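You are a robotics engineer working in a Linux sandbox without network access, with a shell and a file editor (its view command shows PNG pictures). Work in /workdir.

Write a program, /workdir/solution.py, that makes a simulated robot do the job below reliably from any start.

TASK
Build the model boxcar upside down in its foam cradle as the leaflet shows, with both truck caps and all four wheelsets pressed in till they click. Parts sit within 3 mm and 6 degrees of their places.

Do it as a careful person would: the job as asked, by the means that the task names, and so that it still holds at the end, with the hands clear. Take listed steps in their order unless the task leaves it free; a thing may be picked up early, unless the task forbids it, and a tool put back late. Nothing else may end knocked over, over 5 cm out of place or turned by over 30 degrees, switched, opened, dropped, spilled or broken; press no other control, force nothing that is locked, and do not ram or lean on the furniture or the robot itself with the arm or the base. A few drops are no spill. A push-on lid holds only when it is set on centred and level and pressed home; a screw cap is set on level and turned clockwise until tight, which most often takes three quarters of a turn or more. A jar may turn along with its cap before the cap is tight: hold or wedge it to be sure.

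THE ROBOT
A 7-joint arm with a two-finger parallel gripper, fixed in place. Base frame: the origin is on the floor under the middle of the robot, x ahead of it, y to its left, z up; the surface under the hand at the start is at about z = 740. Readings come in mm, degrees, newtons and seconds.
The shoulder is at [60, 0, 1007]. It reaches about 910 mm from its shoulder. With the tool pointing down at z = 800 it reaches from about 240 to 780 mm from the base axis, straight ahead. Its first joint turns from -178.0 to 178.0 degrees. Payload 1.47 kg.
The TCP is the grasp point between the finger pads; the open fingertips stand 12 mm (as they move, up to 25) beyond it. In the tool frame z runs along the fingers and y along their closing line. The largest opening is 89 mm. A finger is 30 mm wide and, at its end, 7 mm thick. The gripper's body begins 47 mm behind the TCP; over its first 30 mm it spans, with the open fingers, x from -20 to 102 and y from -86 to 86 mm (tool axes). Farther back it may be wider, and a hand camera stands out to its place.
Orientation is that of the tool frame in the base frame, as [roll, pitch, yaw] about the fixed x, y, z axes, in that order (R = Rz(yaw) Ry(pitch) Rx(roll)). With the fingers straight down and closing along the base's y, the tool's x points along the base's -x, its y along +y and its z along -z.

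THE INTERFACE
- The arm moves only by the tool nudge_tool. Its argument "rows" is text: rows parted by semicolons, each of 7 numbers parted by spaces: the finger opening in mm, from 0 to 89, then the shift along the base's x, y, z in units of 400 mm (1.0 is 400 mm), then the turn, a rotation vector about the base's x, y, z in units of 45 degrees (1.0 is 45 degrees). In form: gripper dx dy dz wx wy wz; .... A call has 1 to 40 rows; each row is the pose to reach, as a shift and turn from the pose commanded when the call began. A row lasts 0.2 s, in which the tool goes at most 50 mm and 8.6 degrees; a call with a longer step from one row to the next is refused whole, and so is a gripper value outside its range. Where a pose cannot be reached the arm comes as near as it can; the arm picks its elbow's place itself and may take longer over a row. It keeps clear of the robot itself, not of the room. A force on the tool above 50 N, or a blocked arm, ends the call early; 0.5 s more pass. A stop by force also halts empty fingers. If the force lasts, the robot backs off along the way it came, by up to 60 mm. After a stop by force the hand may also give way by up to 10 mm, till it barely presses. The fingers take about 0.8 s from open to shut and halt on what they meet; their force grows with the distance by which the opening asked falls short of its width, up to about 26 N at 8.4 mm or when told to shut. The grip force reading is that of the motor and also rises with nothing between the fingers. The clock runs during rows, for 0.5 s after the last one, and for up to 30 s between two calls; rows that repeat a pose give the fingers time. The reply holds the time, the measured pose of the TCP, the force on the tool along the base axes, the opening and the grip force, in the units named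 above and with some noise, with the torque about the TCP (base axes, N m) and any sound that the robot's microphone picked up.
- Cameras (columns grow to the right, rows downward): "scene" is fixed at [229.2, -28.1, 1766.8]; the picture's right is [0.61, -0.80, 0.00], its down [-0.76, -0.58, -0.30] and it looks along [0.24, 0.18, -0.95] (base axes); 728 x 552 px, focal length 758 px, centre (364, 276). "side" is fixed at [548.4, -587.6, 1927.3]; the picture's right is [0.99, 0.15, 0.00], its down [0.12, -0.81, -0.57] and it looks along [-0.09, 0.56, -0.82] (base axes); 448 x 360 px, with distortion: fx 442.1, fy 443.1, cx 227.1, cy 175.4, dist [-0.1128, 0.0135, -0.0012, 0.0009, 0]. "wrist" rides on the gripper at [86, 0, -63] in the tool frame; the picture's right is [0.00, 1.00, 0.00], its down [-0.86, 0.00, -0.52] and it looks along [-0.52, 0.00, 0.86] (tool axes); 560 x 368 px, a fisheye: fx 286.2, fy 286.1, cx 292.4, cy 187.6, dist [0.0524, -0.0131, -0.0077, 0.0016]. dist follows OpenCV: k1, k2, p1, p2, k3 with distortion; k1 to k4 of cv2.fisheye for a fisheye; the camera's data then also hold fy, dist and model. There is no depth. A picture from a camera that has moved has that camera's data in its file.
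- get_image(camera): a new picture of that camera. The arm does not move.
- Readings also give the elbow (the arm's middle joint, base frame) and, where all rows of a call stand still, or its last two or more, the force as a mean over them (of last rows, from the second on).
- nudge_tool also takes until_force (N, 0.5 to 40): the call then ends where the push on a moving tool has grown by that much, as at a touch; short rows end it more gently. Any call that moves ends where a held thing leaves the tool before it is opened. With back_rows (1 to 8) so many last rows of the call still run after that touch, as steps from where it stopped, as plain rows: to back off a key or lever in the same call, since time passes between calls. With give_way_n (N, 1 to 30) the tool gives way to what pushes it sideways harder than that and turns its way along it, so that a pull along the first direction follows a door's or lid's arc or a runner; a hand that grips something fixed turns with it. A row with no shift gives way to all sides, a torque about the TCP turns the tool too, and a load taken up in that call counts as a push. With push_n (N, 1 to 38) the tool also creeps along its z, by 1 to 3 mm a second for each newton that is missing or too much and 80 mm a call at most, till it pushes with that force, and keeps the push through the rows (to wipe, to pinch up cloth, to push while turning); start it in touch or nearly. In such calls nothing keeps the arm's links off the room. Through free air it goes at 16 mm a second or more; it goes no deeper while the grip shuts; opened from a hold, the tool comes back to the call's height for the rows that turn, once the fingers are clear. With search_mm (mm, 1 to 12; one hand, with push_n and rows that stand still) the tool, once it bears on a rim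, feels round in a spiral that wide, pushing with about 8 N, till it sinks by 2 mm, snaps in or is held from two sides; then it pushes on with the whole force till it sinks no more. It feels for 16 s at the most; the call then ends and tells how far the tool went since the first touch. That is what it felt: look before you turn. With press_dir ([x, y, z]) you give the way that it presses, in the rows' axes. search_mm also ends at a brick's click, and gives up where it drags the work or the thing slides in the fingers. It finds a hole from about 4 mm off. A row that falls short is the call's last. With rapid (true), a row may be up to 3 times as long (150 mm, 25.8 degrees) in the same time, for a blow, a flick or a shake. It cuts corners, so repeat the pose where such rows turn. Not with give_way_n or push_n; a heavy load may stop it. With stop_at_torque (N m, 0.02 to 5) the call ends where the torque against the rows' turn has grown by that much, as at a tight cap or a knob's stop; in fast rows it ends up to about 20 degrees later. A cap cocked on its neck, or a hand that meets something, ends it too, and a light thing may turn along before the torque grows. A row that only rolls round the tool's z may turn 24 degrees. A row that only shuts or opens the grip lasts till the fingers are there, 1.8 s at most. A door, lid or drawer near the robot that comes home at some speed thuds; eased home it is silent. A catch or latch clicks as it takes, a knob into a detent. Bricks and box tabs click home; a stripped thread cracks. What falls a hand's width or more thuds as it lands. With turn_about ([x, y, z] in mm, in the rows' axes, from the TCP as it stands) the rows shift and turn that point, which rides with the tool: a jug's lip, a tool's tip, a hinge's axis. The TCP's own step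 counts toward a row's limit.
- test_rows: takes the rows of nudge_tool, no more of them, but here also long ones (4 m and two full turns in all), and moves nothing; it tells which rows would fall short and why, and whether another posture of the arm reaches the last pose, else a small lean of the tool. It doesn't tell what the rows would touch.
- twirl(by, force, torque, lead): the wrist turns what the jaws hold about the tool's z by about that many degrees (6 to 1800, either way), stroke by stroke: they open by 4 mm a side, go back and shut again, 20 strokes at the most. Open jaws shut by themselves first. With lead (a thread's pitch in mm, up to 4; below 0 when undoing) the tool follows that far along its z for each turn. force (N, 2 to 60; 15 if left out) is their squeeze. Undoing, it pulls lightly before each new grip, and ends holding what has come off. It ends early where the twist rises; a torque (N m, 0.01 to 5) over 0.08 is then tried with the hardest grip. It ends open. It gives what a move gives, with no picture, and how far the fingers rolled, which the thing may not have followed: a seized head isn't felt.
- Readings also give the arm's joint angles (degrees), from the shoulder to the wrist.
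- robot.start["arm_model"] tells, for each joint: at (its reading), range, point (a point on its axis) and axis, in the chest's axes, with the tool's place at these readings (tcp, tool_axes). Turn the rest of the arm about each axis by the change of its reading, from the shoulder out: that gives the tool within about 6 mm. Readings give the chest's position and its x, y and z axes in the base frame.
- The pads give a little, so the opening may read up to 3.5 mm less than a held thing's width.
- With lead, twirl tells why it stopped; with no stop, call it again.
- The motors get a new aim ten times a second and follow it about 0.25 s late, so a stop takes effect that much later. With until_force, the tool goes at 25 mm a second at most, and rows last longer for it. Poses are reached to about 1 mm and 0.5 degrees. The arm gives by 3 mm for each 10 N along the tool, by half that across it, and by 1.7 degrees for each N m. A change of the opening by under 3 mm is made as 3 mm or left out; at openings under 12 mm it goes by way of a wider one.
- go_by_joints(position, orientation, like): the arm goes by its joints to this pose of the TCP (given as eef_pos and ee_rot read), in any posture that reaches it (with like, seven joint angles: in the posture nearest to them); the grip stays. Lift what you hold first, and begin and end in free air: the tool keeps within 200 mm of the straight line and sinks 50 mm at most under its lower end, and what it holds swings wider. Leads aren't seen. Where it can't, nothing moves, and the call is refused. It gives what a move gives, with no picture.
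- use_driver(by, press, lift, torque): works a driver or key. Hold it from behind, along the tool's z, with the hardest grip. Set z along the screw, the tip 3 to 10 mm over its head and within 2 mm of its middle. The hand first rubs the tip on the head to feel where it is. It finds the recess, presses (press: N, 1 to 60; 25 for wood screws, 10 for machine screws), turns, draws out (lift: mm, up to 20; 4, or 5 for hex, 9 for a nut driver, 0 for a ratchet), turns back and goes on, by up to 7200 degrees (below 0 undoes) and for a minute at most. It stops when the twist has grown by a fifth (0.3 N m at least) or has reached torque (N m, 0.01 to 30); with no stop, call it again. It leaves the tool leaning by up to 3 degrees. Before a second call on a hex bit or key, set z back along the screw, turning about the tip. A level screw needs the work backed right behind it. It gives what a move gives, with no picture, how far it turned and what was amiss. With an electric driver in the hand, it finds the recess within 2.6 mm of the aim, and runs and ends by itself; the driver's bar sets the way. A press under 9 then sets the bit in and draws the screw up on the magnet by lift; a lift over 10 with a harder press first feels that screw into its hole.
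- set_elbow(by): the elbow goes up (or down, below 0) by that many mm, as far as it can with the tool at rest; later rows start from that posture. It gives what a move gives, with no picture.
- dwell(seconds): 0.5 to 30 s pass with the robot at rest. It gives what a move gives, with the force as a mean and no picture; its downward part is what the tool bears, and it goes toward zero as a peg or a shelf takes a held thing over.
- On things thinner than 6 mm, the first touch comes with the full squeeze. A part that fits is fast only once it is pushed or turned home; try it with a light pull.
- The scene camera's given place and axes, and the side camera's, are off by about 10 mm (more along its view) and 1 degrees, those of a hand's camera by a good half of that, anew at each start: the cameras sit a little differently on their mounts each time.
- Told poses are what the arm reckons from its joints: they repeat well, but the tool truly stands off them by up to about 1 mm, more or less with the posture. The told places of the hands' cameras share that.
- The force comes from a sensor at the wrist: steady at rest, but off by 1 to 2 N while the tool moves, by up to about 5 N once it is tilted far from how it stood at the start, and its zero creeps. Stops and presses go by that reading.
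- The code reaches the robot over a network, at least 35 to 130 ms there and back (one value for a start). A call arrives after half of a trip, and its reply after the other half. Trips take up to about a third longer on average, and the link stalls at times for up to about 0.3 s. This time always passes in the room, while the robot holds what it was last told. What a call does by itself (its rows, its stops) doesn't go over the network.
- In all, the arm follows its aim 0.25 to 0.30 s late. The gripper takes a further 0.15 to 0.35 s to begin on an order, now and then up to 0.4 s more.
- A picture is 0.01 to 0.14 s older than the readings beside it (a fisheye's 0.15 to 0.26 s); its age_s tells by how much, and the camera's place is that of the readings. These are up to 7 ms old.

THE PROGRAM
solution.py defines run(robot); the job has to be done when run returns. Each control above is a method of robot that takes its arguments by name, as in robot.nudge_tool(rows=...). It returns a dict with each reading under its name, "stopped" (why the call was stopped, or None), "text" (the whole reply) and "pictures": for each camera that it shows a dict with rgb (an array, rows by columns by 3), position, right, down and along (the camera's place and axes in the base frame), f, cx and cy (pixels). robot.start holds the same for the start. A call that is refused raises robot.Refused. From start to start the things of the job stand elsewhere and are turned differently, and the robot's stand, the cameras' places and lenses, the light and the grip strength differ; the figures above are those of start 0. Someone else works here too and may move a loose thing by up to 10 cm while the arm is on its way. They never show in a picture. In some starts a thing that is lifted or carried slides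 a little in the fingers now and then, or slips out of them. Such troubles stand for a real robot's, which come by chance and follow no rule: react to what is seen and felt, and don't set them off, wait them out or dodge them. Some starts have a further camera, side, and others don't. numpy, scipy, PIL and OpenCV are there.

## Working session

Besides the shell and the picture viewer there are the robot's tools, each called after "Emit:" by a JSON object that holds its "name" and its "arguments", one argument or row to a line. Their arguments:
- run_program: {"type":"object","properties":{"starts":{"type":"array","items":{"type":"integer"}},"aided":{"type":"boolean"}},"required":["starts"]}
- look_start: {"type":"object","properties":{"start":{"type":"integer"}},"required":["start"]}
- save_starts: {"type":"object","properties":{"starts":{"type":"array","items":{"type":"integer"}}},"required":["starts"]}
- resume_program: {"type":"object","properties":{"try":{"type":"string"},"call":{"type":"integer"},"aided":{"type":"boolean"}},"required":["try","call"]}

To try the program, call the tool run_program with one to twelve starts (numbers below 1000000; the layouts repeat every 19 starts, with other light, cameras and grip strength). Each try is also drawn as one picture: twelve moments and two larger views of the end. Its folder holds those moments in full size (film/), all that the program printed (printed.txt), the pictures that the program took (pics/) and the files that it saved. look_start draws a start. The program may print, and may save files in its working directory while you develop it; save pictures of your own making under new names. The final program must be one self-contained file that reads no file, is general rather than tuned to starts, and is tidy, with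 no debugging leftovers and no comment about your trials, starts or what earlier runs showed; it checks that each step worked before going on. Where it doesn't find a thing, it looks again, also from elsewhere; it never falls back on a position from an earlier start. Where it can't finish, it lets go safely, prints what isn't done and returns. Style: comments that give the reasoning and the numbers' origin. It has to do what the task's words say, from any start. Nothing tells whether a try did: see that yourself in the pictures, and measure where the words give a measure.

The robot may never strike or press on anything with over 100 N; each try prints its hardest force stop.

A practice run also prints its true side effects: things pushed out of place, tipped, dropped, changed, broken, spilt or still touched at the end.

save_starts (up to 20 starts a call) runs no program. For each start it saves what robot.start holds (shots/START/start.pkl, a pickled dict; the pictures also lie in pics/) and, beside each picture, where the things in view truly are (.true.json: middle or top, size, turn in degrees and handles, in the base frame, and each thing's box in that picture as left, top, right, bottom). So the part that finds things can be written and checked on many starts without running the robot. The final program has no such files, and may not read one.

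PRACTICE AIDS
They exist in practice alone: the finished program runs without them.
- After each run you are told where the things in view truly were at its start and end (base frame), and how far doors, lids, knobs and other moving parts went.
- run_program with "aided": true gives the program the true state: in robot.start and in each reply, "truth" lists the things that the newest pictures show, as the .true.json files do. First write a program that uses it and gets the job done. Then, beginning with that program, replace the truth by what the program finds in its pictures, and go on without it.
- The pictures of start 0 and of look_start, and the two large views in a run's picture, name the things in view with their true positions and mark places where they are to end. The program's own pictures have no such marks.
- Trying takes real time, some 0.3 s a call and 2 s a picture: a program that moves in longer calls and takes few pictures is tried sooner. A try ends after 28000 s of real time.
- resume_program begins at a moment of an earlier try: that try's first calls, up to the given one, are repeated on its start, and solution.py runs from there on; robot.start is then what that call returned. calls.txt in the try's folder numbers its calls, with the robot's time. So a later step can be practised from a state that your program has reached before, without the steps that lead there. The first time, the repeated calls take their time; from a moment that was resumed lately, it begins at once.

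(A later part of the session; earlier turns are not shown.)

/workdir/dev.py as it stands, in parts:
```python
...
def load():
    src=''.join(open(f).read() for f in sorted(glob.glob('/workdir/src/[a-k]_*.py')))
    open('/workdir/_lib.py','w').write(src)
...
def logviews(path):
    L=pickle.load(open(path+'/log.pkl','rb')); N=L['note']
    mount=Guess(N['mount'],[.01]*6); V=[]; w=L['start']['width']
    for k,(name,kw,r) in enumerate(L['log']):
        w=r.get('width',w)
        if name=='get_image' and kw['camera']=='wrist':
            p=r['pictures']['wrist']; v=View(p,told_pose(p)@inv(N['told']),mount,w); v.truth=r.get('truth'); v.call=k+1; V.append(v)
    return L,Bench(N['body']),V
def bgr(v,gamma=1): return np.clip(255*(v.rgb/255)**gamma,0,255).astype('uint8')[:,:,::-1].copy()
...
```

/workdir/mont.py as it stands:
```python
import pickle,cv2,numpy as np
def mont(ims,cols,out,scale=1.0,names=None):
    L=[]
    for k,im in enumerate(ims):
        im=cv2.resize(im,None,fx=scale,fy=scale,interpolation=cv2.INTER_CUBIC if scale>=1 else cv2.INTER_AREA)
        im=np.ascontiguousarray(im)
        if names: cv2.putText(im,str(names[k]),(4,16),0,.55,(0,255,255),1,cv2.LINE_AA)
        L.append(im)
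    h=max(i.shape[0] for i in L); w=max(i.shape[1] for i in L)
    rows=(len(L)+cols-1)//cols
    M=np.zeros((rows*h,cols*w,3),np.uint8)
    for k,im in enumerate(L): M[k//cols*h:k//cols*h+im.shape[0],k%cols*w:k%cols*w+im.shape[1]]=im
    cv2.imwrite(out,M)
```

Emit:
{"name": "run_program", "arguments": {
  "starts": [58,60,61,63,64,65,66,67,68,69,70,71]
}}

```text
start 58: the program ran to its end; ended at 868 s after 494 calls; force stops 0; side effects: none; picture: runs/015_start58/film.png
truly, at the start (base frame, mm): steel weight middle [318.0, 576.0, 744.0], turned -127.0 degrees; underframe middle [291.0, 287.0, 746.0], turned 162.0 degrees; knuckle coupler middle [69.0, 479.0, 745.0], turned 9.0 degrees; truck frame middle [567.0, 172.0, 748.0], turned 101.0 degrees; knuckle coupler middle [193.0, 568.0, 745.0], turned 155.0 degrees; truck frame middle [431.0, 74.0, 748.0], turned 124.0 degrees; truck cap middle [84.0, 424.0, 745.0], turned -176.0 degrees; wheelset middle [380.0, 136.0, 750.0], turned 16.0 degrees; wheelset middle [543.0, -9.0, 750.0], turned 58.0 degrees; truck cap middle [116.0, 626.0, 745.0], turned -66.0 degrees; wheelset middle [620.0, 54.0, 750.0], turned -150.0 degrees; wheelset middle [517.0, 222.0, 750.0], turned 131.0 degrees; coach bolt middle [-112.0, 756.0, 1109.0], turned -18.0 degrees
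truly, at the end (base frame, mm): steel weight middle [389.0, 375.0, 808.0], turned -45.0 degrees; underframe middle [389.0, 375.0, 810.0], turned -45.0 degrees; knuckle coupler middle [459.0, 305.0, 813.0], turned -45.0 degrees; truck frame middle [446.0, 319.0, 819.0], turned -45.0 degrees; knuckle coupler middle [320.0, 445.0, 813.0], turned 136.0 degrees; truck frame middle [333.0, 431.0, 819.0], turned -46.0 degrees; truck cap middle [333.0, 432.0, 822.0], turned -131.0 degrees; wheelset middle [346.0, 419.0, 822.0], turned 134.0 degrees; wheelset middle [320.0, 444.0, 822.0], turned 134.0 degrees; truck cap middle [446.0, 318.0, 823.0], turned 168.0 degrees; wheelset middle [458.0, 306.0, 822.0], turned 134.0 degrees; wheelset middle [433.0, 332.0, 822.0], turned 135.0 degrees; boxcar body middle [389.0, 375.0, 785.0], turned -45.0 degrees; boxcar leaflet middle [542.0, 414.0, 885.0], turned -45.0 degrees; wheelset holder middle [488.0, 120.0, 743.0], turned -45.0 degrees; medium stone pier middle [689.0, 46.0, 782.0], turned -45.0 degrees
LOST coupler 143 [ 79.78 -79.7  116.26]
cpu 110 calls 494 pics 80

start 60: the program ran to its end; ended at 139 s after 79 calls; force stops 0; side effects: none; picture: runs/015_start60/film.png
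truly, at the start (base frame, mm): steel weight middle [416.0, 544.0, 744.0], turned -109.0 degrees; underframe middle [422.0, 193.0, 746.0], turned 138.0 degrees; knuckle coupler middle [317.0, 438.0, 745.0], turned 170.0 degrees; truck frame middle [557.0, 177.0, 748.0], turned 132.0 degrees; knuckle coupler middle [434.0, 295.0, 745.0], turned 97.0 degrees; truck frame middle [739.0, 75.0, 748.0], turned -105.0 degrees; truck cap middle [194.0, 471.0, 745.0], turned 114.0 degrees; wheelset middle [655.0, -80.0, 750.0], turned 140.0 degrees; wheelset middle [787.0, 197.0, 750.0], turned -39.0 degrees; truck cap middle [392.0, 455.0, 745.0], turned -31.0 degrees; wheelset middle [745.0, -36.0, 750.0], turned 68.0 degrees; wheelset middle [880.0, 111.0, 750.0], turned 32.0 degrees; wheelset holder middle [629.0, 49.0, 743.0], turned -45.0 degrees
truly, at the end (base frame, mm): steel weight middle [383.0, 539.0, 744.0], turned -107.0 degrees; underframe middle [422.0, 193.0, 746.0], turned 138.0 degrees; knuckle coupler middle [317.0, 438.0, 745.0], turned 170.0 degrees; truck frame middle [557.0, 177.0, 748.0], turned 132.0 degrees; knuckle coupler middle [434.0, 295.0, 745.0], turned 97.0 degrees; truck frame middle [739.0, 75.0, 748.0], turned -105.0 degrees; truck cap middle [194.0, 471.0, 745.0], turned 114.0 degrees; wheelset middle [655.0, -80.0, 750.0], turned 140.0 degrees; wheelset middle [787.0, 197.0, 750.0], turned -39.0 degrees; truck cap middle [392.0, 455.0, 745.0], turned -31.0 degrees; wheelset middle [745.0, -36.0, 750.0], turned 68.0 degrees; wheelset middle [880.0, 111.0, 750.0], turned 32.0 degrees; boxcar body middle [530.0, 304.0, 785.0], turned -45.0 degrees; boxcar leaflet middle [627.0, 396.0, 885.0], turned -45.0 degrees; masking tape middle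 [138.0, 694.0, 611.0], turned -24.0 degrees
LOST steel weight 43 [-251.55   76.33   58.56]
LOST steel weight 59 [-257.14   32.88   37.06]
TROUBLE there is no clear way to the steel weight 12
cpu 52 calls 79 pics 13

start 61: the program ran to its end; ended at 285 s after 165 calls; force stops 0; side effects: none; picture: runs/015_start61/film.png
truly, at the start (base frame, mm): steel weight middle [240.0, 423.0, 744.0], turned -42.0 degrees; underframe middle [375.0, 251.0, 746.0], turned -52.0 degrees; knuckle coupler middle [347.0, 184.0, 745.0], turned 148.0 degrees; truck frame middle [759.0, -90.0, 748.0], turned 43.0 degrees; knuckle coupler middle [362.0, 391.0, 745.0], turned 115.0 degrees; truck frame middle [547.0, -43.0, 748.0], turned -149.0 degrees; truck cap middle [282.0, 462.0, 745.0], turned -96.0 degrees; wheelset middle [509.0, 98.0, 750.0], turned 77.0 degrees; wheelset middle [485.0, 31.0, 750.0], turned 77.0 degrees; truck cap middle [374.0, 487.0, 745.0], turned -47.0 degrees; wheelset middle [716.0, -155.0, 750.0], turned 125.0 degrees; wheelset middle [789.0, 121.0, 750.0], turned -173.0 degrees; boxcar body middle [530.0, 233.0, 785.0], turned -45.0 degrees; boxcar leaflet middle [630.0, 334.0, 885.0], turned -45.0 degrees
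truly, at the end (base frame, mm): steel weight middle [529.0, 233.0, 808.0], turned 135.0 degrees; underframe middle [530.0, 233.0, 810.0], turned 135.0 degrees; knuckle coupler middle [460.0, 303.0, 813.0], turned 135.0 degrees; truck frame middle [759.0, -90.0, 748.0], turned 43.0 degrees; knuckle coupler middle [516.0, 328.0, 745.0], turned 118.0 degrees; truck frame middle [547.0, -43.0, 748.0], turned -149.0 degrees; truck cap middle [282.0, 462.0, 745.0], turned -96.0 degrees; wheelset middle [509.0, 98.0, 750.0], turned 77.0 degrees; wheelset middle [485.0, 31.0, 750.0], turned 77.0 degrees; truck cap middle [374.0, 487.0, 745.0], turned -47.0 degrees; wheelset middle [716.0, -155.0, 750.0], turned 125.0 degrees; wheelset middle [789.0, 121.0, 750.0], turned -173.0 degrees; boxcar body middle [529.0, 233.0, 785.0], turned -45.0 degrees; boxcar leaflet middle [630.0, 334.0, 885.0], turned -45.0 degrees; wheelset holder middle [629.0, -21.0, 743.0], turned -45.0 degrees; tall stone pier middle [880.0, -46.0, 790.0], turned -45.0 degrees
LOST coupler 123 [-79.39  -0.06 116.36]
TROUBLE the hand has no room to take a coupler 9
cpu 68 calls 165 pics 36

start 63: the program ran to its end; ended at 246 s after 132 calls; force stops 0; side effects: none; picture: runs/015_start63/film.png
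truly, at the start (base frame, mm): steel weight middle [296.0, 554.0, 744.0], turned -89.0 degrees; underframe middle [274.0, 225.0, 746.0], turned 136.0 degrees; knuckle coupler middle [322.0, 262.0, 745.0], turned -51.0 degrees; truck frame middle [697.0, -10.0, 748.0], turned -45.0 degrees; knuckle coupler middle [235.0, 422.0, 745.0], turned -156.0 degrees; truck frame middle [556.0, 138.0, 748.0], turned 168.0 degrees; truck cap middle [154.0, 474.0, 745.0], turned -157.0 degrees; wheelset middle [686.0, 107.0, 750.0], turned 0.0 degrees; wheelset middle [595.0, -19.0, 750.0], turned 111.0 degrees; truck cap middle [386.0, 61.0, 745.0], turned 55.0 degrees; wheelset middle [482.0, -40.0, 750.0], turned 107.0 degrees; wheelset middle [416.0, 118.0, 752.0], turned -129.0 degrees; boxcar body middle [424.0, 269.0, 785.0], turned -45.0 degrees; wheelset holder middle [477.0, 65.0, 743.0], turned -45.0 degrees; boxcar leaflet middle [516.0, 368.0, 885.0], turned -44.0 degrees
truly, at the end (base frame, mm): underframe middle [424.0, 269.0, 810.0], turned 135.0 degrees; knuckle coupler middle [322.0, 262.0, 745.0], turned -51.0 degrees; truck frame middle [697.0, -10.0, 748.0], turned -45.0 degrees; knuckle coupler middle [174.0, 342.0, 747.0], turned -99.0 degrees; truck frame middle [556.0, 138.0, 748.0], turned 168.0 degrees; truck cap middle [154.0, 474.0, 745.0], turned -157.0 degrees; wheelset middle [686.0, 107.0, 750.0], turned 0.0 degrees; wheelset middle [595.0, -19.0, 750.0], turned 111.0 degrees; truck cap middle [386.0, 61.0, 745.0], turned 55.0 degrees; wheelset middle [482.0, -40.0, 750.0], turned 107.0 degrees; wheelset middle [416.0, 118.0, 752.0], turned -129.0 degrees; boxcar body middle [424.0, 269.0, 785.0], turned -45.0 degrees; boxcar leaflet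 middle [516.0, 368.0, 885.0], turned -44.0 degrees; wheelset holder middle [477.0, 65.0, 743.0], turned -45.0 degrees
LOST coupler 130 [-79.1   -0.03 112.16]
TROUBLE the coupler at the left end could not be looked at 10
cpu 54 calls 132 pics 24

start 64: the program crashed; ended at 28 s after 40 calls; force stops 0; side effects: none; picture: runs/015_start64/film.png
truly, at the start (base frame, mm): steel weight middle [320.0, 397.0, 744.0], turned 142.0 degrees; underframe middle [438.0, 110.0, 746.0], turned 138.0 degrees; knuckle coupler middle [318.0, 226.0, 745.0], turned 26.0 degrees; truck frame middle [643.0, 10.0, 748.0], turned 59.0 degrees; knuckle coupler middle [282.0, 310.0, 745.0], turned -57.0 degrees; truck frame middle [867.0, 38.0, 748.0], turned 157.0 degrees; truck cap middle [231.0, 198.0, 745.0], turned -161.0 degrees; wheelset middle [431.0, 10.0, 750.0], turned 96.0 degrees; wheelset middle [726.0, -44.0, 750.0], turned -101.0 degrees; truck cap middle [393.0, 324.0, 745.0], turned -1.0 degrees; wheelset middle [763.0, -4.0, 750.0], turned 31.0 degrees; wheelset middle [585.0, -150.0, 750.0], turned -136.0 degrees; coach bolt middle [29.0, 544.0, 1109.0], turned -18.0 degrees; hinge middle [218.0, 623.0, 1101.0], turned -37.0 degrees
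truly, at the end (base frame, mm): steel weight middle [320.0, 397.0, 744.0], turned 142.0 degrees; underframe middle [438.0, 110.0, 746.0], turned 138.0 degrees; knuckle coupler middle [318.0, 226.0, 745.0], turned 26.0 degrees; truck frame middle [643.0, 10.0, 748.0], turned 59.0 degrees; knuckle coupler middle [282.0, 310.0, 745.0], turned -57.0 degrees; truck frame middle [867.0, 38.0, 748.0], turned 157.0 degrees; truck cap middle [231.0, 198.0, 745.0], turned -161.0 degrees; wheelset middle [431.0, 10.0, 750.0], turned 96.0 degrees; wheelset middle [726.0, -44.0, 750.0], turned -101.0 degrees; truck cap middle [393.0, 324.0, 745.0], turned -1.0 degrees; wheelset middle [763.0, -4.0, 750.0], turned 31.0 degrees; wheelset middle [585.0, -150.0, 750.0], turned -136.0 degrees; hinge middle [218.0, 623.0, 1101.0], turned -37.0 degrees; coach bolt middle [29.0, 544.0, 1109.0], turned -18.0 degrees
cpu 2 calls 40 pics 0
Traceback (most recent call last):
  File "solution.py", line 1769, in run
    _run(r)
    ~~~~^^^
  File "solution.py", line 1736, in run
    pilot, found = locate_body(arm)
                   ~~~~~~~~~~~^^^^^
  File "solution.py", line 1315, in locate_body
    raise Trouble("the boxcar's body was not found")
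<run_path>.Trouble: the boxcar's body was not found

start 65: the program ran to its end; ended at 211 s after 112 calls; force stops 0; side effects: none; picture: runs/015_start65/film.png
truly, at the start (base frame, mm): steel weight middle [297.0, 341.0, 744.0], turned -129.0 degrees; underframe middle [326.0, 132.0, 746.0], turned -34.0 degrees; knuckle coupler middle [186.0, 295.0, 745.0], turned 41.0 degrees; truck frame middle [603.0, 83.0, 748.0], turned -61.0 degrees; knuckle coupler middle [361.0, 346.0, 745.0], turned -132.0 degrees; truck frame middle [757.0, 146.0, 748.0], turned -142.0 degrees; truck cap middle [453.0, 137.0, 745.0], turned 109.0 degrees; wheelset middle [626.0, -151.0, 750.0], turned 58.0 degrees; wheelset middle [498.0, 94.0, 750.0], turned -70.0 degrees; truck cap middle [168.0, 344.0, 745.0], turned -175.0 degrees; wheelset middle [723.0, -12.0, 750.0], turned -89.0 degrees; wheelset middle [675.0, -15.0, 751.0], turned 68.0 degrees; wheelset holder middle [559.0, -21.0, 743.0], turned -45.0 degrees; boxcar body middle [460.0, 233.0, 785.0], turned -45.0 degrees; stone abutment middle [718.0, -152.0, 770.0], turned -45.0 degrees; medium stone pier middle [760.0, -95.0, 782.0], turned -45.0 degrees
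truly, at the end (base frame, mm): underframe middle [459.0, 234.0, 810.0], turned 135.0 degrees; knuckle coupler middle [390.0, 303.0, 813.0], turned 135.0 degrees; truck frame middle [603.0, 83.0, 748.0], turned -61.0 degrees; knuckle coupler middle [361.0, 346.0, 745.0], turned -132.0 degrees; truck frame middle [757.0, 146.0, 748.0], turned -142.0 degrees; truck cap middle [453.0, 137.0, 745.0], turned 109.0 degrees; wheelset middle [626.0, -151.0, 750.0], turned 58.0 degrees; wheelset middle [498.0, 94.0, 750.0], turned -70.0 degrees; truck cap middle [168.0, 344.0, 745.0], turned -175.0 degrees; wheelset middle [723.0, -12.0, 750.0], turned -89.0 degrees; wheelset middle [675.0, -15.0, 751.0], turned 68.0 degrees; boxcar body middle [460.0, 233.0, 785.0], turned -45.0 degrees; boxcar leaflet middle [526.0, 358.0, 885.0], turned -44.0 degrees; wheelset holder middle [559.0, -21.0, 743.0], turned -45.0 degrees
TROUBLE the hand has no room to take a coupler 9
cpu 48 calls 112 pics 23

start 66: the program ran to its end; ended at 388 s after 202 calls; force stops 0; side effects: none; picture: runs/015_start66/film.png
truly, at the start (base frame, mm): steel weight middle [215.0, 385.0, 744.0], turned 35.0 degrees; underframe middle [351.0, 184.0, 746.0], turned -46.0 degrees; knuckle coupler middle [295.0, 339.0, 745.0], turned 67.0 degrees; truck frame middle [475.0, 50.0, 748.0], turned 149.0 degrees; knuckle coupler middle [247.0, 497.0, 745.0], turned 60.0 degrees; truck frame middle [709.0, 16.0, 748.0], turned -18.0 degrees; truck cap middle [341.0, 598.0, 745.0], turned 36.0 degrees; wheelset middle [601.0, 153.0, 750.0], turned 27.0 degrees; wheelset middle [768.0, 214.0, 750.0], turned -90.0 degrees; truck cap middle [187.0, 580.0, 745.0], turned -123.0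 degrees; wheelset middle [455.0, 170.0, 752.0], turned -163.0 degrees; wheelset middle [559.0, -37.0, 750.0], turned 42.0 degrees; hinge middle [148.0, 764.0, 1101.0], turned -37.0 degrees
truly, at the end (base frame, mm): steel weight middle [460.0, 304.0, 808.0], turned 135.0 degrees; underframe middle [460.0, 304.0, 810.0], turned 135.0 degrees; knuckle coupler middle [461.0, 164.0, 757.0], turned -23.0 degrees; truck frame middle [475.0, 50.0, 748.0], turned 149.0 degrees; knuckle coupler middle [390.0, 374.0, 813.0], turned 135.0 degrees; truck frame middle [709.0, 16.0, 748.0], turned -18.0 degrees; truck cap middle [341.0, 598.0, 745.0], turned 36.0 degrees; wheelset middle [601.0, 153.0, 750.0], turned 27.0 degrees; wheelset middle [768.0, 214.0, 750.0], turned -90.0 degrees; truck cap middle [187.0, 580.0, 745.0], turned -123.0 degrees; wheelset middle [453.0, 169.0, 752.0], turned -163.0 degrees; wheelset middle [559.0, -37.0, 750.0], turned 42.0 degrees; boxcar body middle [460.0, 304.0, 785.0], turned -45.0 degrees; wheelset holder middle [518.0, 119.0, 743.0], turned -45.0 degrees; boxcar leaflet middle [554.0, 398.0, 885.0], turned -44.0 degrees
LOST coupler 138 [ 79.98 -67.47 116.16]
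TROUBLE the hand has no room to take a coupler 9
cpu 127 calls 202 pics 48

start 67: the program ran to its end; ended at 817 s after 449 calls; force stops 0; side effects: none; picture: runs/015_start67/film.png
truly, at the start (base frame, mm): steel weight middle [317.0, 541.0, 744.0], turned -171.0 degrees; underframe middle [476.0, 372.0, 746.0], turned -45.0 degrees; knuckle coupler middle [453.0, 552.0, 745.0], turned 127.0 degrees; truck frame middle [658.0, 62.0, 748.0], turned 33.0 degrees; knuckle coupler middle [380.0, 360.0, 745.0], turned -46.0 degrees; truck frame middle [772.0, -23.0, 748.0], turned -164.0 degrees; truck cap middle [367.0, 467.0, 745.0], turned 110.0 degrees; wheelset middle [868.0, 158.0, 750.0], turned 114.0 degrees; wheelset middle [752.0, 249.0, 750.0], turned -85.0 degrees; truck cap middle [438.0, 335.0, 745.0], turned -36.0 degrees; wheelset middle [757.0, 163.0, 750.0], turned 175.0 degrees; wheelset middle [599.0, 230.0, 750.0], turned -160.0 degrees; hinge middle [289.0, 835.0, 1101.0], turned -37.0 degrees
truly, at the end (base frame, mm): steel weight middle [602.0, 376.0, 808.0], turned -45.0 degrees; underframe middle [602.0, 376.0, 810.0], turned 135.0 degrees; knuckle coupler middle [532.0, 445.0, 813.0], turned 135.0 degrees; truck frame middle [545.0, 432.0, 819.0], turned 134.0 degrees; knuckle coupler middle [672.0, 306.0, 813.0], turned -44.0 degrees; truck frame middle [658.0, 318.0, 819.0], turned 135.0 degrees; truck cap middle [545.0, 432.0, 823.0], turned -162.0 degrees; wheelset middle [646.0, 331.0, 822.0], turned -45.0 degrees; wheelset middle [671.0, 306.0, 822.0], turned -45.0 degrees; truck cap middle [658.0, 319.0, 822.0], turned -112.0 degrees; wheelset middle [533.0, 445.0, 822.0], turned -46.0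 degrees; wheelset middle [558.0, 419.0, 822.0], turned -45.0 degrees; boxcar body middle [602.0, 375.0, 785.0], turned -45.0 degrees; boxcar leaflet middle [701.0, 475.0, 885.0], turned -45.0 degrees; wheelset holder middle [700.0, 120.0, 743.0], turned -45.0 degrees; medium stone pier middle [902.0, 46.0, 782.0], turned -45.0 degrees
cpu 103 calls 449 pics 72

start 68: the program ran to its end; ended at 857 s after 450 calls; force stops 0; side effects: none; picture: runs/015_start68/film.png
truly, at the start (base frame, mm): steel weight middle [415.0, 292.0, 744.0], turned 129.0 degrees; underframe middle [529.0, 123.0, 746.0], turned 160.0 degrees; knuckle coupler middle [432.0, 521.0, 745.0], turned -2.0 degrees; truck frame middle [729.0, 89.0, 748.0], turned -3.0 degrees; knuckle coupler middle [416.0, 436.0, 745.0], turned -151.0 degrees; truck frame middle [843.0, 101.0, 748.0], turned 72.0 degrees; truck cap middle [346.0, 443.0, 745.0], turned 142.0 degrees; wheelset middle [684.0, -72.0, 751.0], turned -12.0 degrees; wheelset middle [904.0, -3.0, 750.0], turned -46.0 degrees; truck cap middle [282.0, 316.0, 745.0], turned -163.0 degrees; wheelset middle [598.0, -25.0, 750.0], turned -6.0 degrees; wheelset middle [779.0, -145.0, 750.0], turned -39.0 degrees; boxcar body middle [601.0, 233.0, 785.0], turned -45.0 degrees; boxcar leaflet middle [701.0, 333.0, 885.0], turned -45.0 degrees
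truly, at the end (base frame, mm): steel weight middle [602.0, 234.0, 808.0], turned 135.0 degrees; underframe middle [602.0, 234.0, 810.0], turned -45.0 degrees; knuckle coupler middle [672.0, 164.0, 813.0], turned -44.0 degrees; truck frame middle [546.0, 290.0, 819.0], turned 134.0 degrees; knuckle coupler middle [532.0, 303.0, 813.0], turned 135.0 degrees; truck frame middle [658.0, 177.0, 819.0], turned -45.0 degrees; truck cap middle [545.0, 290.0, 822.0], turned -147.0 degrees; wheelset middle [533.0, 303.0, 822.0], turned 134.0 degrees; wheelset middle [671.0, 165.0, 822.0], turned -45.0 degrees; truck cap middle [659.0, 177.0, 822.0], turned 105.0 degrees; wheelset middle [558.0, 277.0, 822.0], turned 134.0 degrees; wheelset middle [646.0, 190.0, 822.0], turned -44.0 degrees; boxcar body middle [602.0, 234.0, 785.0], turned -45.0 degrees; boxcar leaflet middle [701.0, 333.0, 885.0], turned -45.0 degrees; wheelset holder middle [703.0, -14.0, 743.0], turned -42.0 degrees; medium stone pier middle [902.0, -95.0, 782.0], turned -45.0 degrees
cpu 103 calls 450 pics 73

start 69: the program ran to its end; ended at 861 s after 471 calls; force stops 0; side effects: none; picture: runs/015_start69/film.png
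truly, at the start (base frame, mm): steel weight middle [417.0, 11.0, 744.0], turned -123.0 degrees; underframe middle [353.0, -168.0, 746.0], turned -92.0 degrees; knuckle coupler middle [312.0, -2.0, 745.0], turned -37.0 degrees; truck frame middle [456.0, -396.0, 748.0], turned 81.0 degrees; knuckle coupler middle [259.0, -61.0, 745.0], turned -90.0 degrees; truck frame middle [438.0, -497.0, 748.0], turned 27.0 degrees; truck cap middle [540.0, 67.0, 745.0], turned -95.0 degrees; wheelset middle [339.0, -340.0, 750.0], turned 91.0 degrees; wheelset middle [560.0, -524.0, 750.0], turned -45.0 degrees; truck cap middle [345.0, 145.0, 745.0], turned 165.0 degrees; wheelset middle [281.0, -212.0, 750.0], turned -74.0 degrees; wheelset middle [286.0, -595.0, 750.0], turned 102.0 degrees; boxcar leaflet middle [581.0, -210.0, 885.0], turned -90.0 degrees; hinge middle [545.0, 335.0, 1101.0], turned -82.0 degrees; boxcar body middle [440.0, -210.0, 785.0], turned -90.0 degrees
truly, at the end (base frame, mm): steel weight middle [440.0, -210.0, 808.0], turned -90.0 degrees; underframe middle [441.0, -211.0, 810.0], turned -90.0 degrees; knuckle coupler middle [441.0, -112.0, 813.0], turned 90.0 degrees; truck frame middle [440.0, -290.0, 819.0], turned 90.0 degrees; knuckle coupler middle [441.0, -309.0, 805.0], turned -90.0 degrees; truck frame middle [441.0, -130.0, 819.0], turned 91.0 degrees; truck cap middle [441.0, -130.0, 822.0], turned -98.0 degrees; wheelset middle [441.0, -112.0, 822.0], turned -89.0 degrees; wheelset middle [440.0, -308.0, 822.0], turned -90.0 degrees; truck cap middle [441.0, -290.0, 822.0], turned 170.0 degrees; wheelset middle [441.0, -148.0, 822.0], turned 90.0 degrees; wheelset middle [440.0, -272.0, 822.0], turned -90.0 degrees; boxcar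 body middle [441.0, -210.0, 785.0], turned -90.0 degrees; boxcar leaflet middle [581.0, -210.0, 885.0], turned -90.0 degrees; wheelset holder middle [330.0, -460.0, 743.0], turned -90.0 degrees; medium stone pier middle [420.0, -655.0, 782.0], turned -90.0 degrees
LOST coupler 165 [-17.11 -87.23  62.96]
cpu 116 calls 471 pics 74

start 70: the program ran to its end; ended at 702 s after 383 calls; force stops 0; side effects: bx wheels1 is still touched; picture: runs/015_start70/film.png
truly, at the start (base frame, mm): steel weight middle [161.0, 480.0, 744.0], turned 58.0 degrees; underframe middle [301.0, 279.0, 746.0], turned -35.0 degrees; knuckle coupler middle [341.0, 345.0, 745.0], turned 122.0 degrees; truck frame middle [745.0, 206.0, 748.0], turned 105.0 degrees; knuckle coupler middle [82.0, 492.0, 745.0], turned -76.0 degrees; truck frame middle [628.0, 233.0, 748.0], turned 134.0 degrees; truck cap middle [191.0, 389.0, 745.0], turned -39.0 degrees; wheelset middle [455.0, 71.0, 750.0], turned 48.0 degrees; wheelset middle [539.0, 211.0, 750.0], turned -19.0 degrees; truck cap middle [208.0, 703.0, 745.0], turned -19.0 degrees; wheelset middle [596.0, 20.0, 750.0], turned -48.0 degrees; wheelset middle [647.0, 64.0, 750.0], turned -61.0 degrees; boxcar body middle [389.0, 375.0, 785.0], turned -45.0 degrees; hinge middle [77.0, 835.0, 1101.0], turned -37.0 degrees; boxcar leaflet middle [489.0, 475.0, 885.0], turned -45.0 degrees
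truly, at the end (base frame, mm): steel weight middle [389.0, 374.0, 808.0], turned 135.0 degrees; underframe middle [389.0, 374.0, 810.0], turned 135.0 degrees; knuckle coupler middle [459.0, 304.0, 813.0], turned -45.0 degrees; truck frame middle [445.0, 318.0, 819.0], turned -45.0 degrees; knuckle coupler middle [320.0, 444.0, 813.0], turned 135.0 degrees; truck frame middle [333.0, 431.0, 819.0], turned -45.0 degrees; truck cap middle [332.0, 431.0, 822.0], turned 23.0 degrees; wheelset middle [346.0, 418.0, 821.0], turned 135.0 degrees; wheelset middle [345.0, 422.0, 841.0], turned 134.0 degrees; truck cap middle [445.0, 317.0, 822.0], turned -108.0 degrees; wheelset middle [596.0, 20.0, 750.0], turned -48.0 degrees; wheelset middle [647.0, 64.0, 750.0], turned -61.0 degrees; boxcar body middle [389.0, 374.0, 785.0], turned -45.0 degrees; boxcar leaflet middle [489.0, 475.0, 885.0], turned -45.0 degrees; wheelset holder middle [488.0, 120.0, 743.0], turned -45.0 degrees
TROUBLE there is no clear way to the seat of the wheelset at the left end 4
cpu 93 calls 383 pics 68

start 71: the program ran to its end; ended at 959 s after 518 calls; force stops 0; side effects: none; picture: runs/015_start71/film.png
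truly, at the start (base frame, mm): steel weight middle [456.0, 463.0, 744.0], turned 71.0 degrees; underframe middle [459.0, 45.0, 746.0], turned -43.0 degrees; knuckle coupler middle [440.0, 323.0, 745.0], turned 61.0 degrees; truck frame middle [698.0, 67.0, 748.0], turned 100.0 degrees; knuckle coupler middle [256.0, 340.0, 745.0], turned 131.0 degrees; truck frame middle [800.0, 7.0, 748.0], turned -21.0 degrees; truck cap middle [328.0, 302.0, 745.0], turned 56.0 degrees; wheelset middle [541.0, 79.0, 750.0], turned -130.0 degrees; wheelset middle [827.0, -79.0, 750.0], turned -158.0 degrees; truck cap middle [393.0, 475.0, 745.0], turned 121.0 degrees; wheelset middle [419.0, 203.0, 750.0], turned 47.0 degrees; wheelset middle [695.0, -149.0, 750.0], turned 7.0 degrees; hinge middle [254.0, 658.0, 1101.0], turned -37.0 degrees; boxcar leaflet middle [666.0, 298.0, 885.0], turned -45.0 degrees; boxcar body middle [566.0, 198.0, 785.0], turned -45.0 degrees
truly, at the end (base frame, mm): steel weight middle [566.0, 199.0, 808.0], turned 135.0 degrees; underframe middle [566.0, 199.0, 810.0], turned 135.0 degrees; knuckle coupler middle [636.0, 129.0, 813.0], turned -43.0 degrees; truck frame middle [510.0, 255.0, 819.0], turned -44.0 degrees; knuckle coupler middle [497.0, 268.0, 813.0], turned 135.0 degrees; truck frame middle [622.0, 142.0, 819.0], turned -45.0 degrees; truck cap middle [510.0, 255.0, 822.0], turned 143.0 degrees; wheelset middle [497.0, 268.0, 822.0], turned 137.0 degrees; wheelset middle [635.0, 130.0, 822.0], turned 135.0 degrees; truck cap middle [623.0, 142.0, 822.0], turned 5.0 degrees; wheelset middle [610.0, 155.0, 822.0], turned -45.0 degrees; wheelset middle [523.0, 243.0, 822.0], turned 136.0 degrees; boxcar body middle [566.0, 199.0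, 785.0], turned -45.0 degrees; boxcar leaflet middle [666.0, 298.0, 885.0], turned -45.0 degrees; wheelset holder middle [665.0, -56.0, 743.0], turned -45.0 degrees; medium stone pier middle [866.0, -131.0, 782.0], turned -45.0 degrees
cpu 118 calls 518 pics 88
```

```bash
cd /workdir && cat > v/a.py <<'E'
import sys,pickle,numpy as np
np.set_printoptions(precision=1,suppress=True)
for run,c in [('015_start58',143),('015_start60',43),('015_start60',59),('015_start61',123),('015_start63',130),('015_start66',138),('015_start69',165),('012_start40',67)]:
    L=pickle.load(open(f'runs/{run}/log.pkl','rb'))
    d=[l for l in open(f'runs/{run}/dev.txt') if int(l.split()[0])<=c]
    print('==',run,[l[:70] for l in d if 'approach' in l][-1])
    k0=int([l for l in d if 'shut' in l][-1].split()[0])
    for k in range(k0,c+1):
        n,kw,r=L['log'][k-1]
        if n=='nudge_tool': print(' ',k,r['time_s'],len(kw['rows'].split(';')),np.array(r['eef_pos']),r['width'],r['gripper_force'],r['contact_force'][2],str(r['stopped'])[:60],r.get('heard'))
E
python v/a.py
```

```text
== 015_start58 135 approach coupler w17 turn 0 tilt 0 slide 0 skew 0 moved [-1.1   0.
  140 257.0 3 [ 48.7 476.8 766.7] 16.8 28.2 1.5 None None
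  141 258.6 5 [ 48.9 475.9 796.2] 16.8 27.4 0.1 None None
  143 263.0 28 [388.5 261.9 856.5] 0.0 20.1 0.4 stopped in row 20: the held thing left the tool; the command None
== 015_start60 37 approach steel weight w22 turn 0 tilt 43 slide 5 skew -30 moved [-0
  42 92.1 3 [405.2 537.6 770.5] 22.4 28.0 2.4 None None
  43 93.6 5 [405.  536.7 798.1] 0.0 20.6 -0.3 stopped in row 5: the held thing left the tool; the commande None
== 015_start60 50 approach steel weight w22 turn 0 tilt 12 slide 0 skew 0 moved [-0.2
  54 115.6 3 [394.5 522.4 767.5] 22.1 27.7 -0.1 None None
  55 117.2 5 [394.2 522.3 797.2] 22.1 27.5 -1.3 None None
  57 121.7 29 [314.3 450.1 811.9] 22.1 27.7 -1.5 stopped in row 19: the arm was blocked; the commanded pose i None
  59 125.1 14 [370.5 509.7 776.6] 0.0 21.2 0.0 stopped in row 14: the held thing left the tool; the command None
== 015_start61 115 approach coupler w17 turn 0 tilt 0 slide 0 skew 0 moved [-0.79 -0.
  120 216.1 3 [370.6 373.9 766.3] 16.8 27.8 -0.1 None None
  121 217.8 5 [370.2 374.1 796.3] 16.8 27.3 -0.5 None None
  123 223.6 24 [474.  289.6 856.5] 0.0 22.6 0.0 stopped in row 24: the held thing left the tool; the command None
== 015_start63 117 approach coupler w17 turn 0 tilt 0 slide 0 skew 0 moved [-1.3   0.
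  122 232.5 3 [210.1 453.2 766.2] 16.8 25.1 0.8 None None
  123 234.2 5 [209.2 453.4 795.5] 16.8 24.9 0.0 None None
  126 240.6 22 [367.  326.1 855.9] 16.8 25.3 0.1 None None
  127 241.6 2 [366.9 326.  855.9] 16.8 25.2 0.2 None None
  129 243.4 4 [368.  324.5 851.8] 16.8 24.9 0.2 None None
  130 244.8 2 [367.9 324.5 851.8] 0.0 18.2 0.1 stopped in row 2: the held thing left the tool; the commande None
== 015_start66 130 approach coupler w17 turn 0 tilt 0 slide 0 skew 0 moved [-0.1  -0.
  135 245.3 3 [287.2 319.7 766.3] 16.8 28.0 0.9 None None
  136 247.0 5 [287.2 319.9 796. ] 16.8 27.8 -0.3 None None
  138 252.5 32 [468.5 199.8 856.3] 0.0 23.1 -0.3 stopped in row 25: the held thing left the tool; the command None
== 015_start69 157 approach coupler w17 turn 0 tilt 0 slide 0 skew 0 moved [-0.52 -0.
  162 316.8 3 [ 353.6 -192.8  766.5] 16.8 21.3 0.7 None None
  163 318.4 5 [ 353.  -193.   796.2] 16.8 21.8 -0.1 None None
  165 319.1 15 [ 353.1 -193.2  802.8] 0.0 17.0 0.3 stopped in row 1: the held thing left the tool; the commande None
== 012_start40 60 approach underframe w30 turn 0 tilt 0 slide 0 skew 0 moved [-0.01 -
  64 126.3 3 [275.6 288.3 770.9] 30.0 27.8 -0.3 None None
  65 127.9 5 [275.  288.5 800.8] 30.0 27.7 -0.5 None None
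  67 131.7 21 [426.9 202.3 862.6] 0.0 22.8 0.4 stopped in row 16: the held thing left the tool; the command None
```

```bash
cd /workdir && tail -7 runs/015_start63/dev.txt | cut -c1-170; grep -h "measure" runs/015_start{58,67,68,69,70,71}/dev.txt | sed 's/.*hand/hand/' | awk '{print}' | python -c "
import sys,re,numpy as np
R=[[float(x) for x in re.findall(r'-?\d+\.?\d*',l)] for l in sys.stdin]
R=np.array(R); print(len(R)); np.set_printoptions(precision=2,suppress=True)
print(R[(abs(R[:,0])>2.5)|(abs(R[:,2])>1.5)|(abs(R[:,4])>1.5)|(R[:,6]<.65)])"; cat > solution.py <<'E'
def run(robot):
    print(robot.start['width'], robot.start['stopped'])
E
```

```text
113 check underframe slack [ 0.14 -0.08 -0.04 -0.05] body 0.96 truck [] [ 0.65  0.31 -0.42  0.65  0.29 -0.02] 0.85
117 approach coupler w17 turn 0 tilt 0 slide 0 skew 0 moved [-1.3   0.06 -0.14 -0.   -0.   -0.17] agree 0.96 True
120 down True -0.36
122 shut 16.8 17
128 measure slack [ 0.43 -0.07 -0.08 -0.06] body 0.94 truck [] hand [ 0.77  0.38 -0.13  0.04 -0.28  0.35] 0.93
128 off [-1.72 -0.29 22.94  0.07 -0.57  0.39]
130 LOST coupler [-79.1   -0.03 112.16]
208
[[ 3.69  0.25  1.79 -0.05 -0.11 -0.04  0.84]
 [ 3.71  0.24  1.83 -0.03 -0.27 -0.07  0.85]
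 [ 3.6   0.24  1.78 -0.01 -0.3  -0.02  0.85]
 [ 0.28  0.21 -0.62  0.07 -0.   -0.4   0.52]
 [-0.23  0.15 -1.29  0.06 -0.   -0.39  0.52]
 [-0.13  0.15 -1.03  0.24 -0.   -0.33  0.63]
 [ 0.48  0.21  0.1  -0.23  0.   -0.49  0.63]
 [ 0.17  0.21 -0.08  0.04  0.   -0.02  0.61]
 [ 0.27  0.21  0.16 -0.03  0.   -0.34  0.61]
 [ 0.51 -0.23 -1.06 -0.34 -0.    0.69  0.57]
 [ 1.08 -0.07 -0.81 -0.14 -0.    0.37  0.58]
 [ 0.99 -0.12 -0.89 -0.2  -0.    0.71  0.63]
 [-4.29  0.01  0.2  -0.04 -2.32 -0.17  0.83]
 [-4.27  0.03  0.23 -0.02 -2.31 -0.19  0.83]
 [-4.23  0.05  0.26 -0.04 -2.35 -0.2   0.84]
 [-4.18  0.02  0.33 -0.03 -2.39 -0.15  0.83]
 [ 0.05  0.02  0.06  0.01 -1.48 -0.5   0.61]
 [-0.73 -0.02 -0.45  0.04 -1.13 -0.38  0.6 ]
 [-0.24  0.02 -0.19  0.   -1.43 -0.47  0.62]
 [-0.79 -0.01 -0.4   0.03 -1.08 -0.41  0.62]
 [-0.39  0.04 -0.3   0.02 -1.42 -0.47  0.61]
 [ 2.88  0.06 -0.17  0.04  0.    0.59  0.8 ]
 [ 2.74  0.05 -0.14  0.05  0.    0.65  0.74]
 [-3.49 -0.31  0.42  0.02 -2.53 -0.06  0.83]
 [-3.56 -0.32  0.33  0.02 -2.43 -0.04  0.83]
 [-3.45 -0.31  0.44  0.01 -2.56 -0.13  0.84]
 [-3.51 -0.29  0.4   0.   -2.43 -0.12  0.85]
 [-3.44 -0.3   0.45 -0.01 -2.55 -0.1   0.85]
 [-0.18 -0.33  0.49  0.02  0.21 -0.6   0.64]
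 [-1.21 -0.27 -0.41 -0.08 -0.    0.65  0.64]
 [-0.97 -0.24 -0.33 -0.05 -0.    0.6   0.62]
 [-0.84 -0.18 -0.04 -0.16 -0.    0.55  0.62]
 [-1.49 -0.27 -0.42 -0.22  0.   -0.55  0.61]
 [-3.82 -0.75  0.13  0.04 -2.39 -0.34  0.85]
 [-3.69 -0.78  0.28  0.04 -2.56 -0.39  0.85]
 [-3.83 -0.77  0.12  0.04 -2.43 -0.37  0.85]
 [-3.75 -0.79  0.2   0.03 -2.53 -0.39  0.87]
 [-0.36 -1.12 -3.1  -0.06  1.    0.28  0.64]
 [-0.53 -1.11 -3.37 -0.22  1.15  0.17  0.63]
 [ 5.74 -0.28  0.42  0.12 -1.04  0.4   0.38]
 [ 0.17 -0.94 -2.35  0.27  0.14  0.34  0.59]
 [-0.52 -1.11 -3.35 -0.3   1.07  0.15  0.62]
 [-0.55 -1.09 -3.53 -0.24  1.02  0.15  0.63]
 [-0.23 -1.2  -2.93 -0.39  0.72  0.03  0.6 ]
 [ 1.28  0.06  0.09 -0.    0.18 -0.6   0.56]
 [-4.76  0.01  0.06 -0.   -0.08 -0.6   0.41]
 [-4.93 -0.03  0.18  0.01  0.07 -0.6   0.46]
 [-2.91  0.07 -0.09 -0.01 -0.05 -0.6   0.51]
 [-2.95 -0.01 -0.09  0.   -0.01 -0.6   0.38]
 [ 1.26 -0.43  1.55  0.02  0.33 -0.6   0.7 ]
 [ 1.88  0.66  1.28 -0.07 -0.    0.63  0.63]
 [ 4.65  0.76  0.25  0.05  0.    0.63  0.49]
 [ 1.02 -0.35  0.48 -0.13 -0.    0.44  0.58]]
```

Emit:
{"name": "resume_program", "arguments": {
  "try": "015_start58",
  "call": 143
}}

```text
start 58: the program ran to its end; ended at 263 s after 0 calls; force stops 0; side effects: none; picture: runs/016_start58/film.png
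truly, at the start (base frame, mm): steel weight middle [318.0, 576.0, 744.0], turned -127.0 degrees; underframe middle [291.0, 287.0, 746.0], turned 162.0 degrees; knuckle coupler middle [69.0, 479.0, 745.0], turned 9.0 degrees; truck frame middle [567.0, 172.0, 748.0], turned 101.0 degrees; knuckle coupler middle [193.0, 568.0, 745.0], turned 155.0 degrees; truck frame middle [431.0, 74.0, 748.0], turned 124.0 degrees; truck cap middle [84.0, 424.0, 745.0], turned -176.0 degrees; wheelset middle [380.0, 136.0, 750.0], turned 16.0 degrees; wheelset middle [543.0, -9.0, 750.0], turned 58.0 degrees; truck cap middle [116.0, 626.0, 745.0], turned -66.0 degrees; wheelset middle [620.0, 54.0, 750.0], turned -150.0 degrees; wheelset middle [517.0, 222.0, 750.0], turned 131.0 degrees; coach bolt middle [-112.0, 756.0, 1109.0], turned -18.0 degrees
truly, at the end (base frame, mm): steel weight middle [389.0, 376.0, 808.0], turned -45.0 degrees; underframe middle [389.0, 375.0, 810.0], turned -45.0 degrees; knuckle coupler middle [453.0, 205.0, 749.0], turned -135.0 degrees; truck frame middle [567.0, 172.0, 748.0], turned 101.0 degrees; knuckle coupler middle [319.0, 445.0, 813.0], turned 135.0 degrees; truck frame middle [431.0, 74.0, 748.0], turned 124.0 degrees; truck cap middle [84.0, 424.0, 745.0], turned -176.0 degrees; wheelset middle [380.0, 136.0, 750.0], turned 16.0 degrees; wheelset middle [543.0, -9.0, 750.0], turned 58.0 degrees; truck cap middle [116.0, 626.0, 745.0], turned -66.0 degrees; wheelset middle [620.0, 54.0, 750.0], turned -150.0 degrees; wheelset middle [517.0, 222.0, 750.0], turned 131.0 degrees; boxcar body middle [389.0, 375.0, 785.0], turned -45.0 degrees; boxcar leaflet middle [542.0, 414.0, 885.0], turned -45.0 degrees; wheelset holder middle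 [488.0, 120.0, 743.0], turned -45.0 degrees; medium stone pier middle [689.0, 46.0, 782.0], turned -45.0 degrees
0.0 stopped in row 20: the held thing left the tool; the commanded pose is now the measured one
```

```bash
cd /workdir && for s in 58:143:185 61:115:170 65:100:120 66:138:210 69:165:200; do IFS=: read a b c <<< "$s"; echo == $a; awk -v b=$b -v c=$c '$1>=b && $1<=c' runs/015_start$a/dev.txt | grep -v " off " | sed 's/slack \[[^]]*\]//' | cut -c1-150; done; echo == 70;  tail -12 runs/015_start70/dev.txt | cut -c1-170
```

```text
== 58
143 LOST coupler [ 79.78 -79.7  116.26]
148 search coupler [ 75. -89.] 1
151 approach coupler w17 turn 180 tilt 0 slide 0 skew 0 moved [ 1.68  0.28  0.14 -0.    0.   -2.64] agree 0.78 True
154 down True -0.75
156 shut 16.8 17
161 measure  body 0.90 truck [] hand [-0.53 -0.33 -0.05 -0.   -0.49  0.73] 0.67
164 measure  body 0.92 truck [] hand [-0.6  -0.33  0.01 -0.01 -0.38  0.75] 0.69
165 sunk coupler at the right end 13.2
168 measure  body 0.92 truck [] hand [-0.75 -0.26  0.04  0.   -0.48  0.57] 0.69
171 measure  body 0.92 truck [] hand [-0.59 -0.33  0.06 -0.01 -0.29  0.69] 0.71
172 sunk coupler at the right end 14.47
173 search -0.33
179 check coupler at the right end  body 0.88 truck [] [ 0.59  0.01  1.25 -0.23 -0.24 -0.52] 0.87
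184 approach truck frame w48 turn 180 tilt 0 slide 0 skew 0 moved [ 1.4  -0.21 -0.15 -0.    0.    0.12] agree 0.82 True
== 61
115 approach coupler w17 turn 0 tilt 0 slide 0 skew 0 moved [-0.79 -0.2  -0.33 -0.   -0.    0.44] agree 0.9 True
118 down True -0.15
120 shut 16.8 17
123 LOST coupler [-79.39  -0.06 116.36]
128 check coupler at the left end  body 0.86 truck [] [ 0.34 -0.16 -1.41  0.27 -0.14  0.77] 0.28
132 approach coupler w17 turn 0 tilt 0 slide 0 skew 0 moved [-1.64 -0.32 -0.4  -0.   -0.    0.  ] agree 0.93 True
135 down True -0.31
137 shut 16.8 17
142 measure  body 0.83 truck [] hand [ 0.4  -0.57  0.36 -0.06 -0.22  1.39] 0.89
145 measure  body 0.93 truck [] hand [ 0.48 -0.6   0.35 -0.06 -0.27  1.46] 0.91
146 sunk coupler at the left end 0.81
152 check coupler at the left end  body 0.89 truck [] [ 0.07 -0.01  1.69  0.2  -0.46  0.03] 0.89
156 search coupler [ -90. -164.] 0
159 search coupler [-210. -179.] 0
162 search coupler [ 15. -89.] 0
165 search coupler [-30.  46.] 1
== 65
101 measure  body 0.91 truck [] hand [ 2.14  0.28  0.67  0.02 -0.98 -0.05] 0.9
104 measure  body 0.85 truck [] hand [ 2.12  0.29  0.58  0.05 -1.03 -0.09] 0.89
106 sunk coupler at the left end 1.09
112 check coupler at the left end  body 0.94 truck [] [-0.24 -0.06  1.49 -0.04 -0.58  0.25] 0.88
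== 66
138 LOST coupler [ 79.98 -67.47 116.16]
143 search coupler [ 75. -74.] 0
146 search coupler [195. -74.] 0
149 search coupler [45. 46.] 1
152 approach coupler w17 turn 0 tilt 0 slide -5 skew 30 moved [-1.29  4.25  0.04 -0.    0.   -2.12] agree 0.43 True
155 search coupler [ 105. -104.] 0
158 search coupler [165. -14.] 0
161 search coupler [ -45. -134.] 0
164 search coupler [75. 46.] 0
167 search coupler [225. 181.] 0
171 search coupler [ 105. -104.] 0
174 search coupler [ 300. -149.] 0
177 search coupler [-120.  -89.] 1
181 approach coupler w17 turn 0 tilt 0 slide -9 skew 30 moved [-0.74 -1.21 -0.01  0.   -0.    2.07] agree 0.37 False
184 search coupler [ 105. -104.] 0
187 search coupler [165. -14.] 0
190 search coupler [270.  76.] 0
193 search coupler [45. 46.] 0
196 search coupler [-195.   31.] 0
199 search coupler [360. 166.] 0
202 search coupler [ -45. -149.] 1
== 69
165 LOST coupler [-17.11 -87.23  62.96]
170 search coupler [-15. -89.] 1
173 approach coupler w17 turn 0 tilt 0 slide 0 skew 0 moved [-0.89  0.12 -0.06 -0.   -0.   -0.51] agree 0.75 True
176 down True -0.51
178 shut 16.8 17
183 measure  body 0.94 truck [] hand [ 0.05  0.02  0.06  0.01 -1.48 -0.5 ] 0.61
186 measure  body 0.78 truck [] hand [-0.73 -0.02 -0.45  0.04 -1.13 -0.38] 0.6
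189 measure  body 0.76 truck [] hand [-0.24  0.02 -0.19  0.   -1.43 -0.47] 0.62
190 sunk coupler at the right end 14.64
193 measure  body 0.80 truck [] hand [-0.79 -0.01 -0.4   0.03 -1.08 -0.41] 0.62
196 measure  body 0.72 truck [] hand [-0.39  0.04 -0.3   0.02 -1.42 -0.47] 0.61
197 sunk coupler at the right end 14.67
198 search -0.73
== 70
354 off [-0.16 -0.81 14.18  0.07  0.12  0.57]
357 measure slack [ 0.99  0.64 -0.02 -0.15] body 0.84 truck [(2.5, 0.5)] hand [-0.97 -0.24 -0.33 -0.05 -0.    0.6 ] 0.62
357 off [ 0.54  0.68  9.59 -0.17 -0.33 -2.24]
360 measure slack [ 1.41  0.4  -0.13 -0.12] body 0.91 truck [(0.8, 0.73)] hand [-0.84 -0.18 -0.04 -0.16 -0.    0.55] 0.62
360 off [-0.98 -0.33  9.95  0.15  0.15  1.68]
363 measure slack [ 1.2   0.49  0.04 -0.12] body 0.88 truck [(0.8, 0.43)] hand [-1.49 -0.27 -0.42 -0.22  0.   -0.55] 0.61
363 off [ 1.39  0.1   8.62  0.21  0.11 -0.91]
365 sunk wheelset at the left end 1.72
371 check wheelset at the left end slack [ 1.58  0.67  0.01 -0.13] body 0.87 truck [(0.8, 0.49)] [ 0.87  0.44 -2.89  1.01 -0.   -1.82] 0.51
375 approach wheelset w37.4 turn 0 tilt 0 slide 0 skew 0 moved [ 1.35  0.7   0.99 -2.26 -0.02  2.03] agree 0.75 True
378 down False 0.07
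379 shut 37.6 37.4
```

```bash
cd /workdir && cat > v/a.py <<'E'
import sys,os; sys.path.insert(0,'/workdir')
from dev import *
ims=[];names=[]
for s,calls in [(58,[148,152]),(61,[127,165]),(66,[143,202]),(69,[170,174]),(65,[112])]:
    L,b,V=logviews(f'runs/015_start{s}')
    for c in calls:
        v=min(V,key=lambda v:abs(v.call-c)); ims.append(bgr(v)); names.append(f'{s} {v.call}')
mont(ims,3,'v/a.png',1,names)
E
python v/a.py
```

```text
(no output)
```

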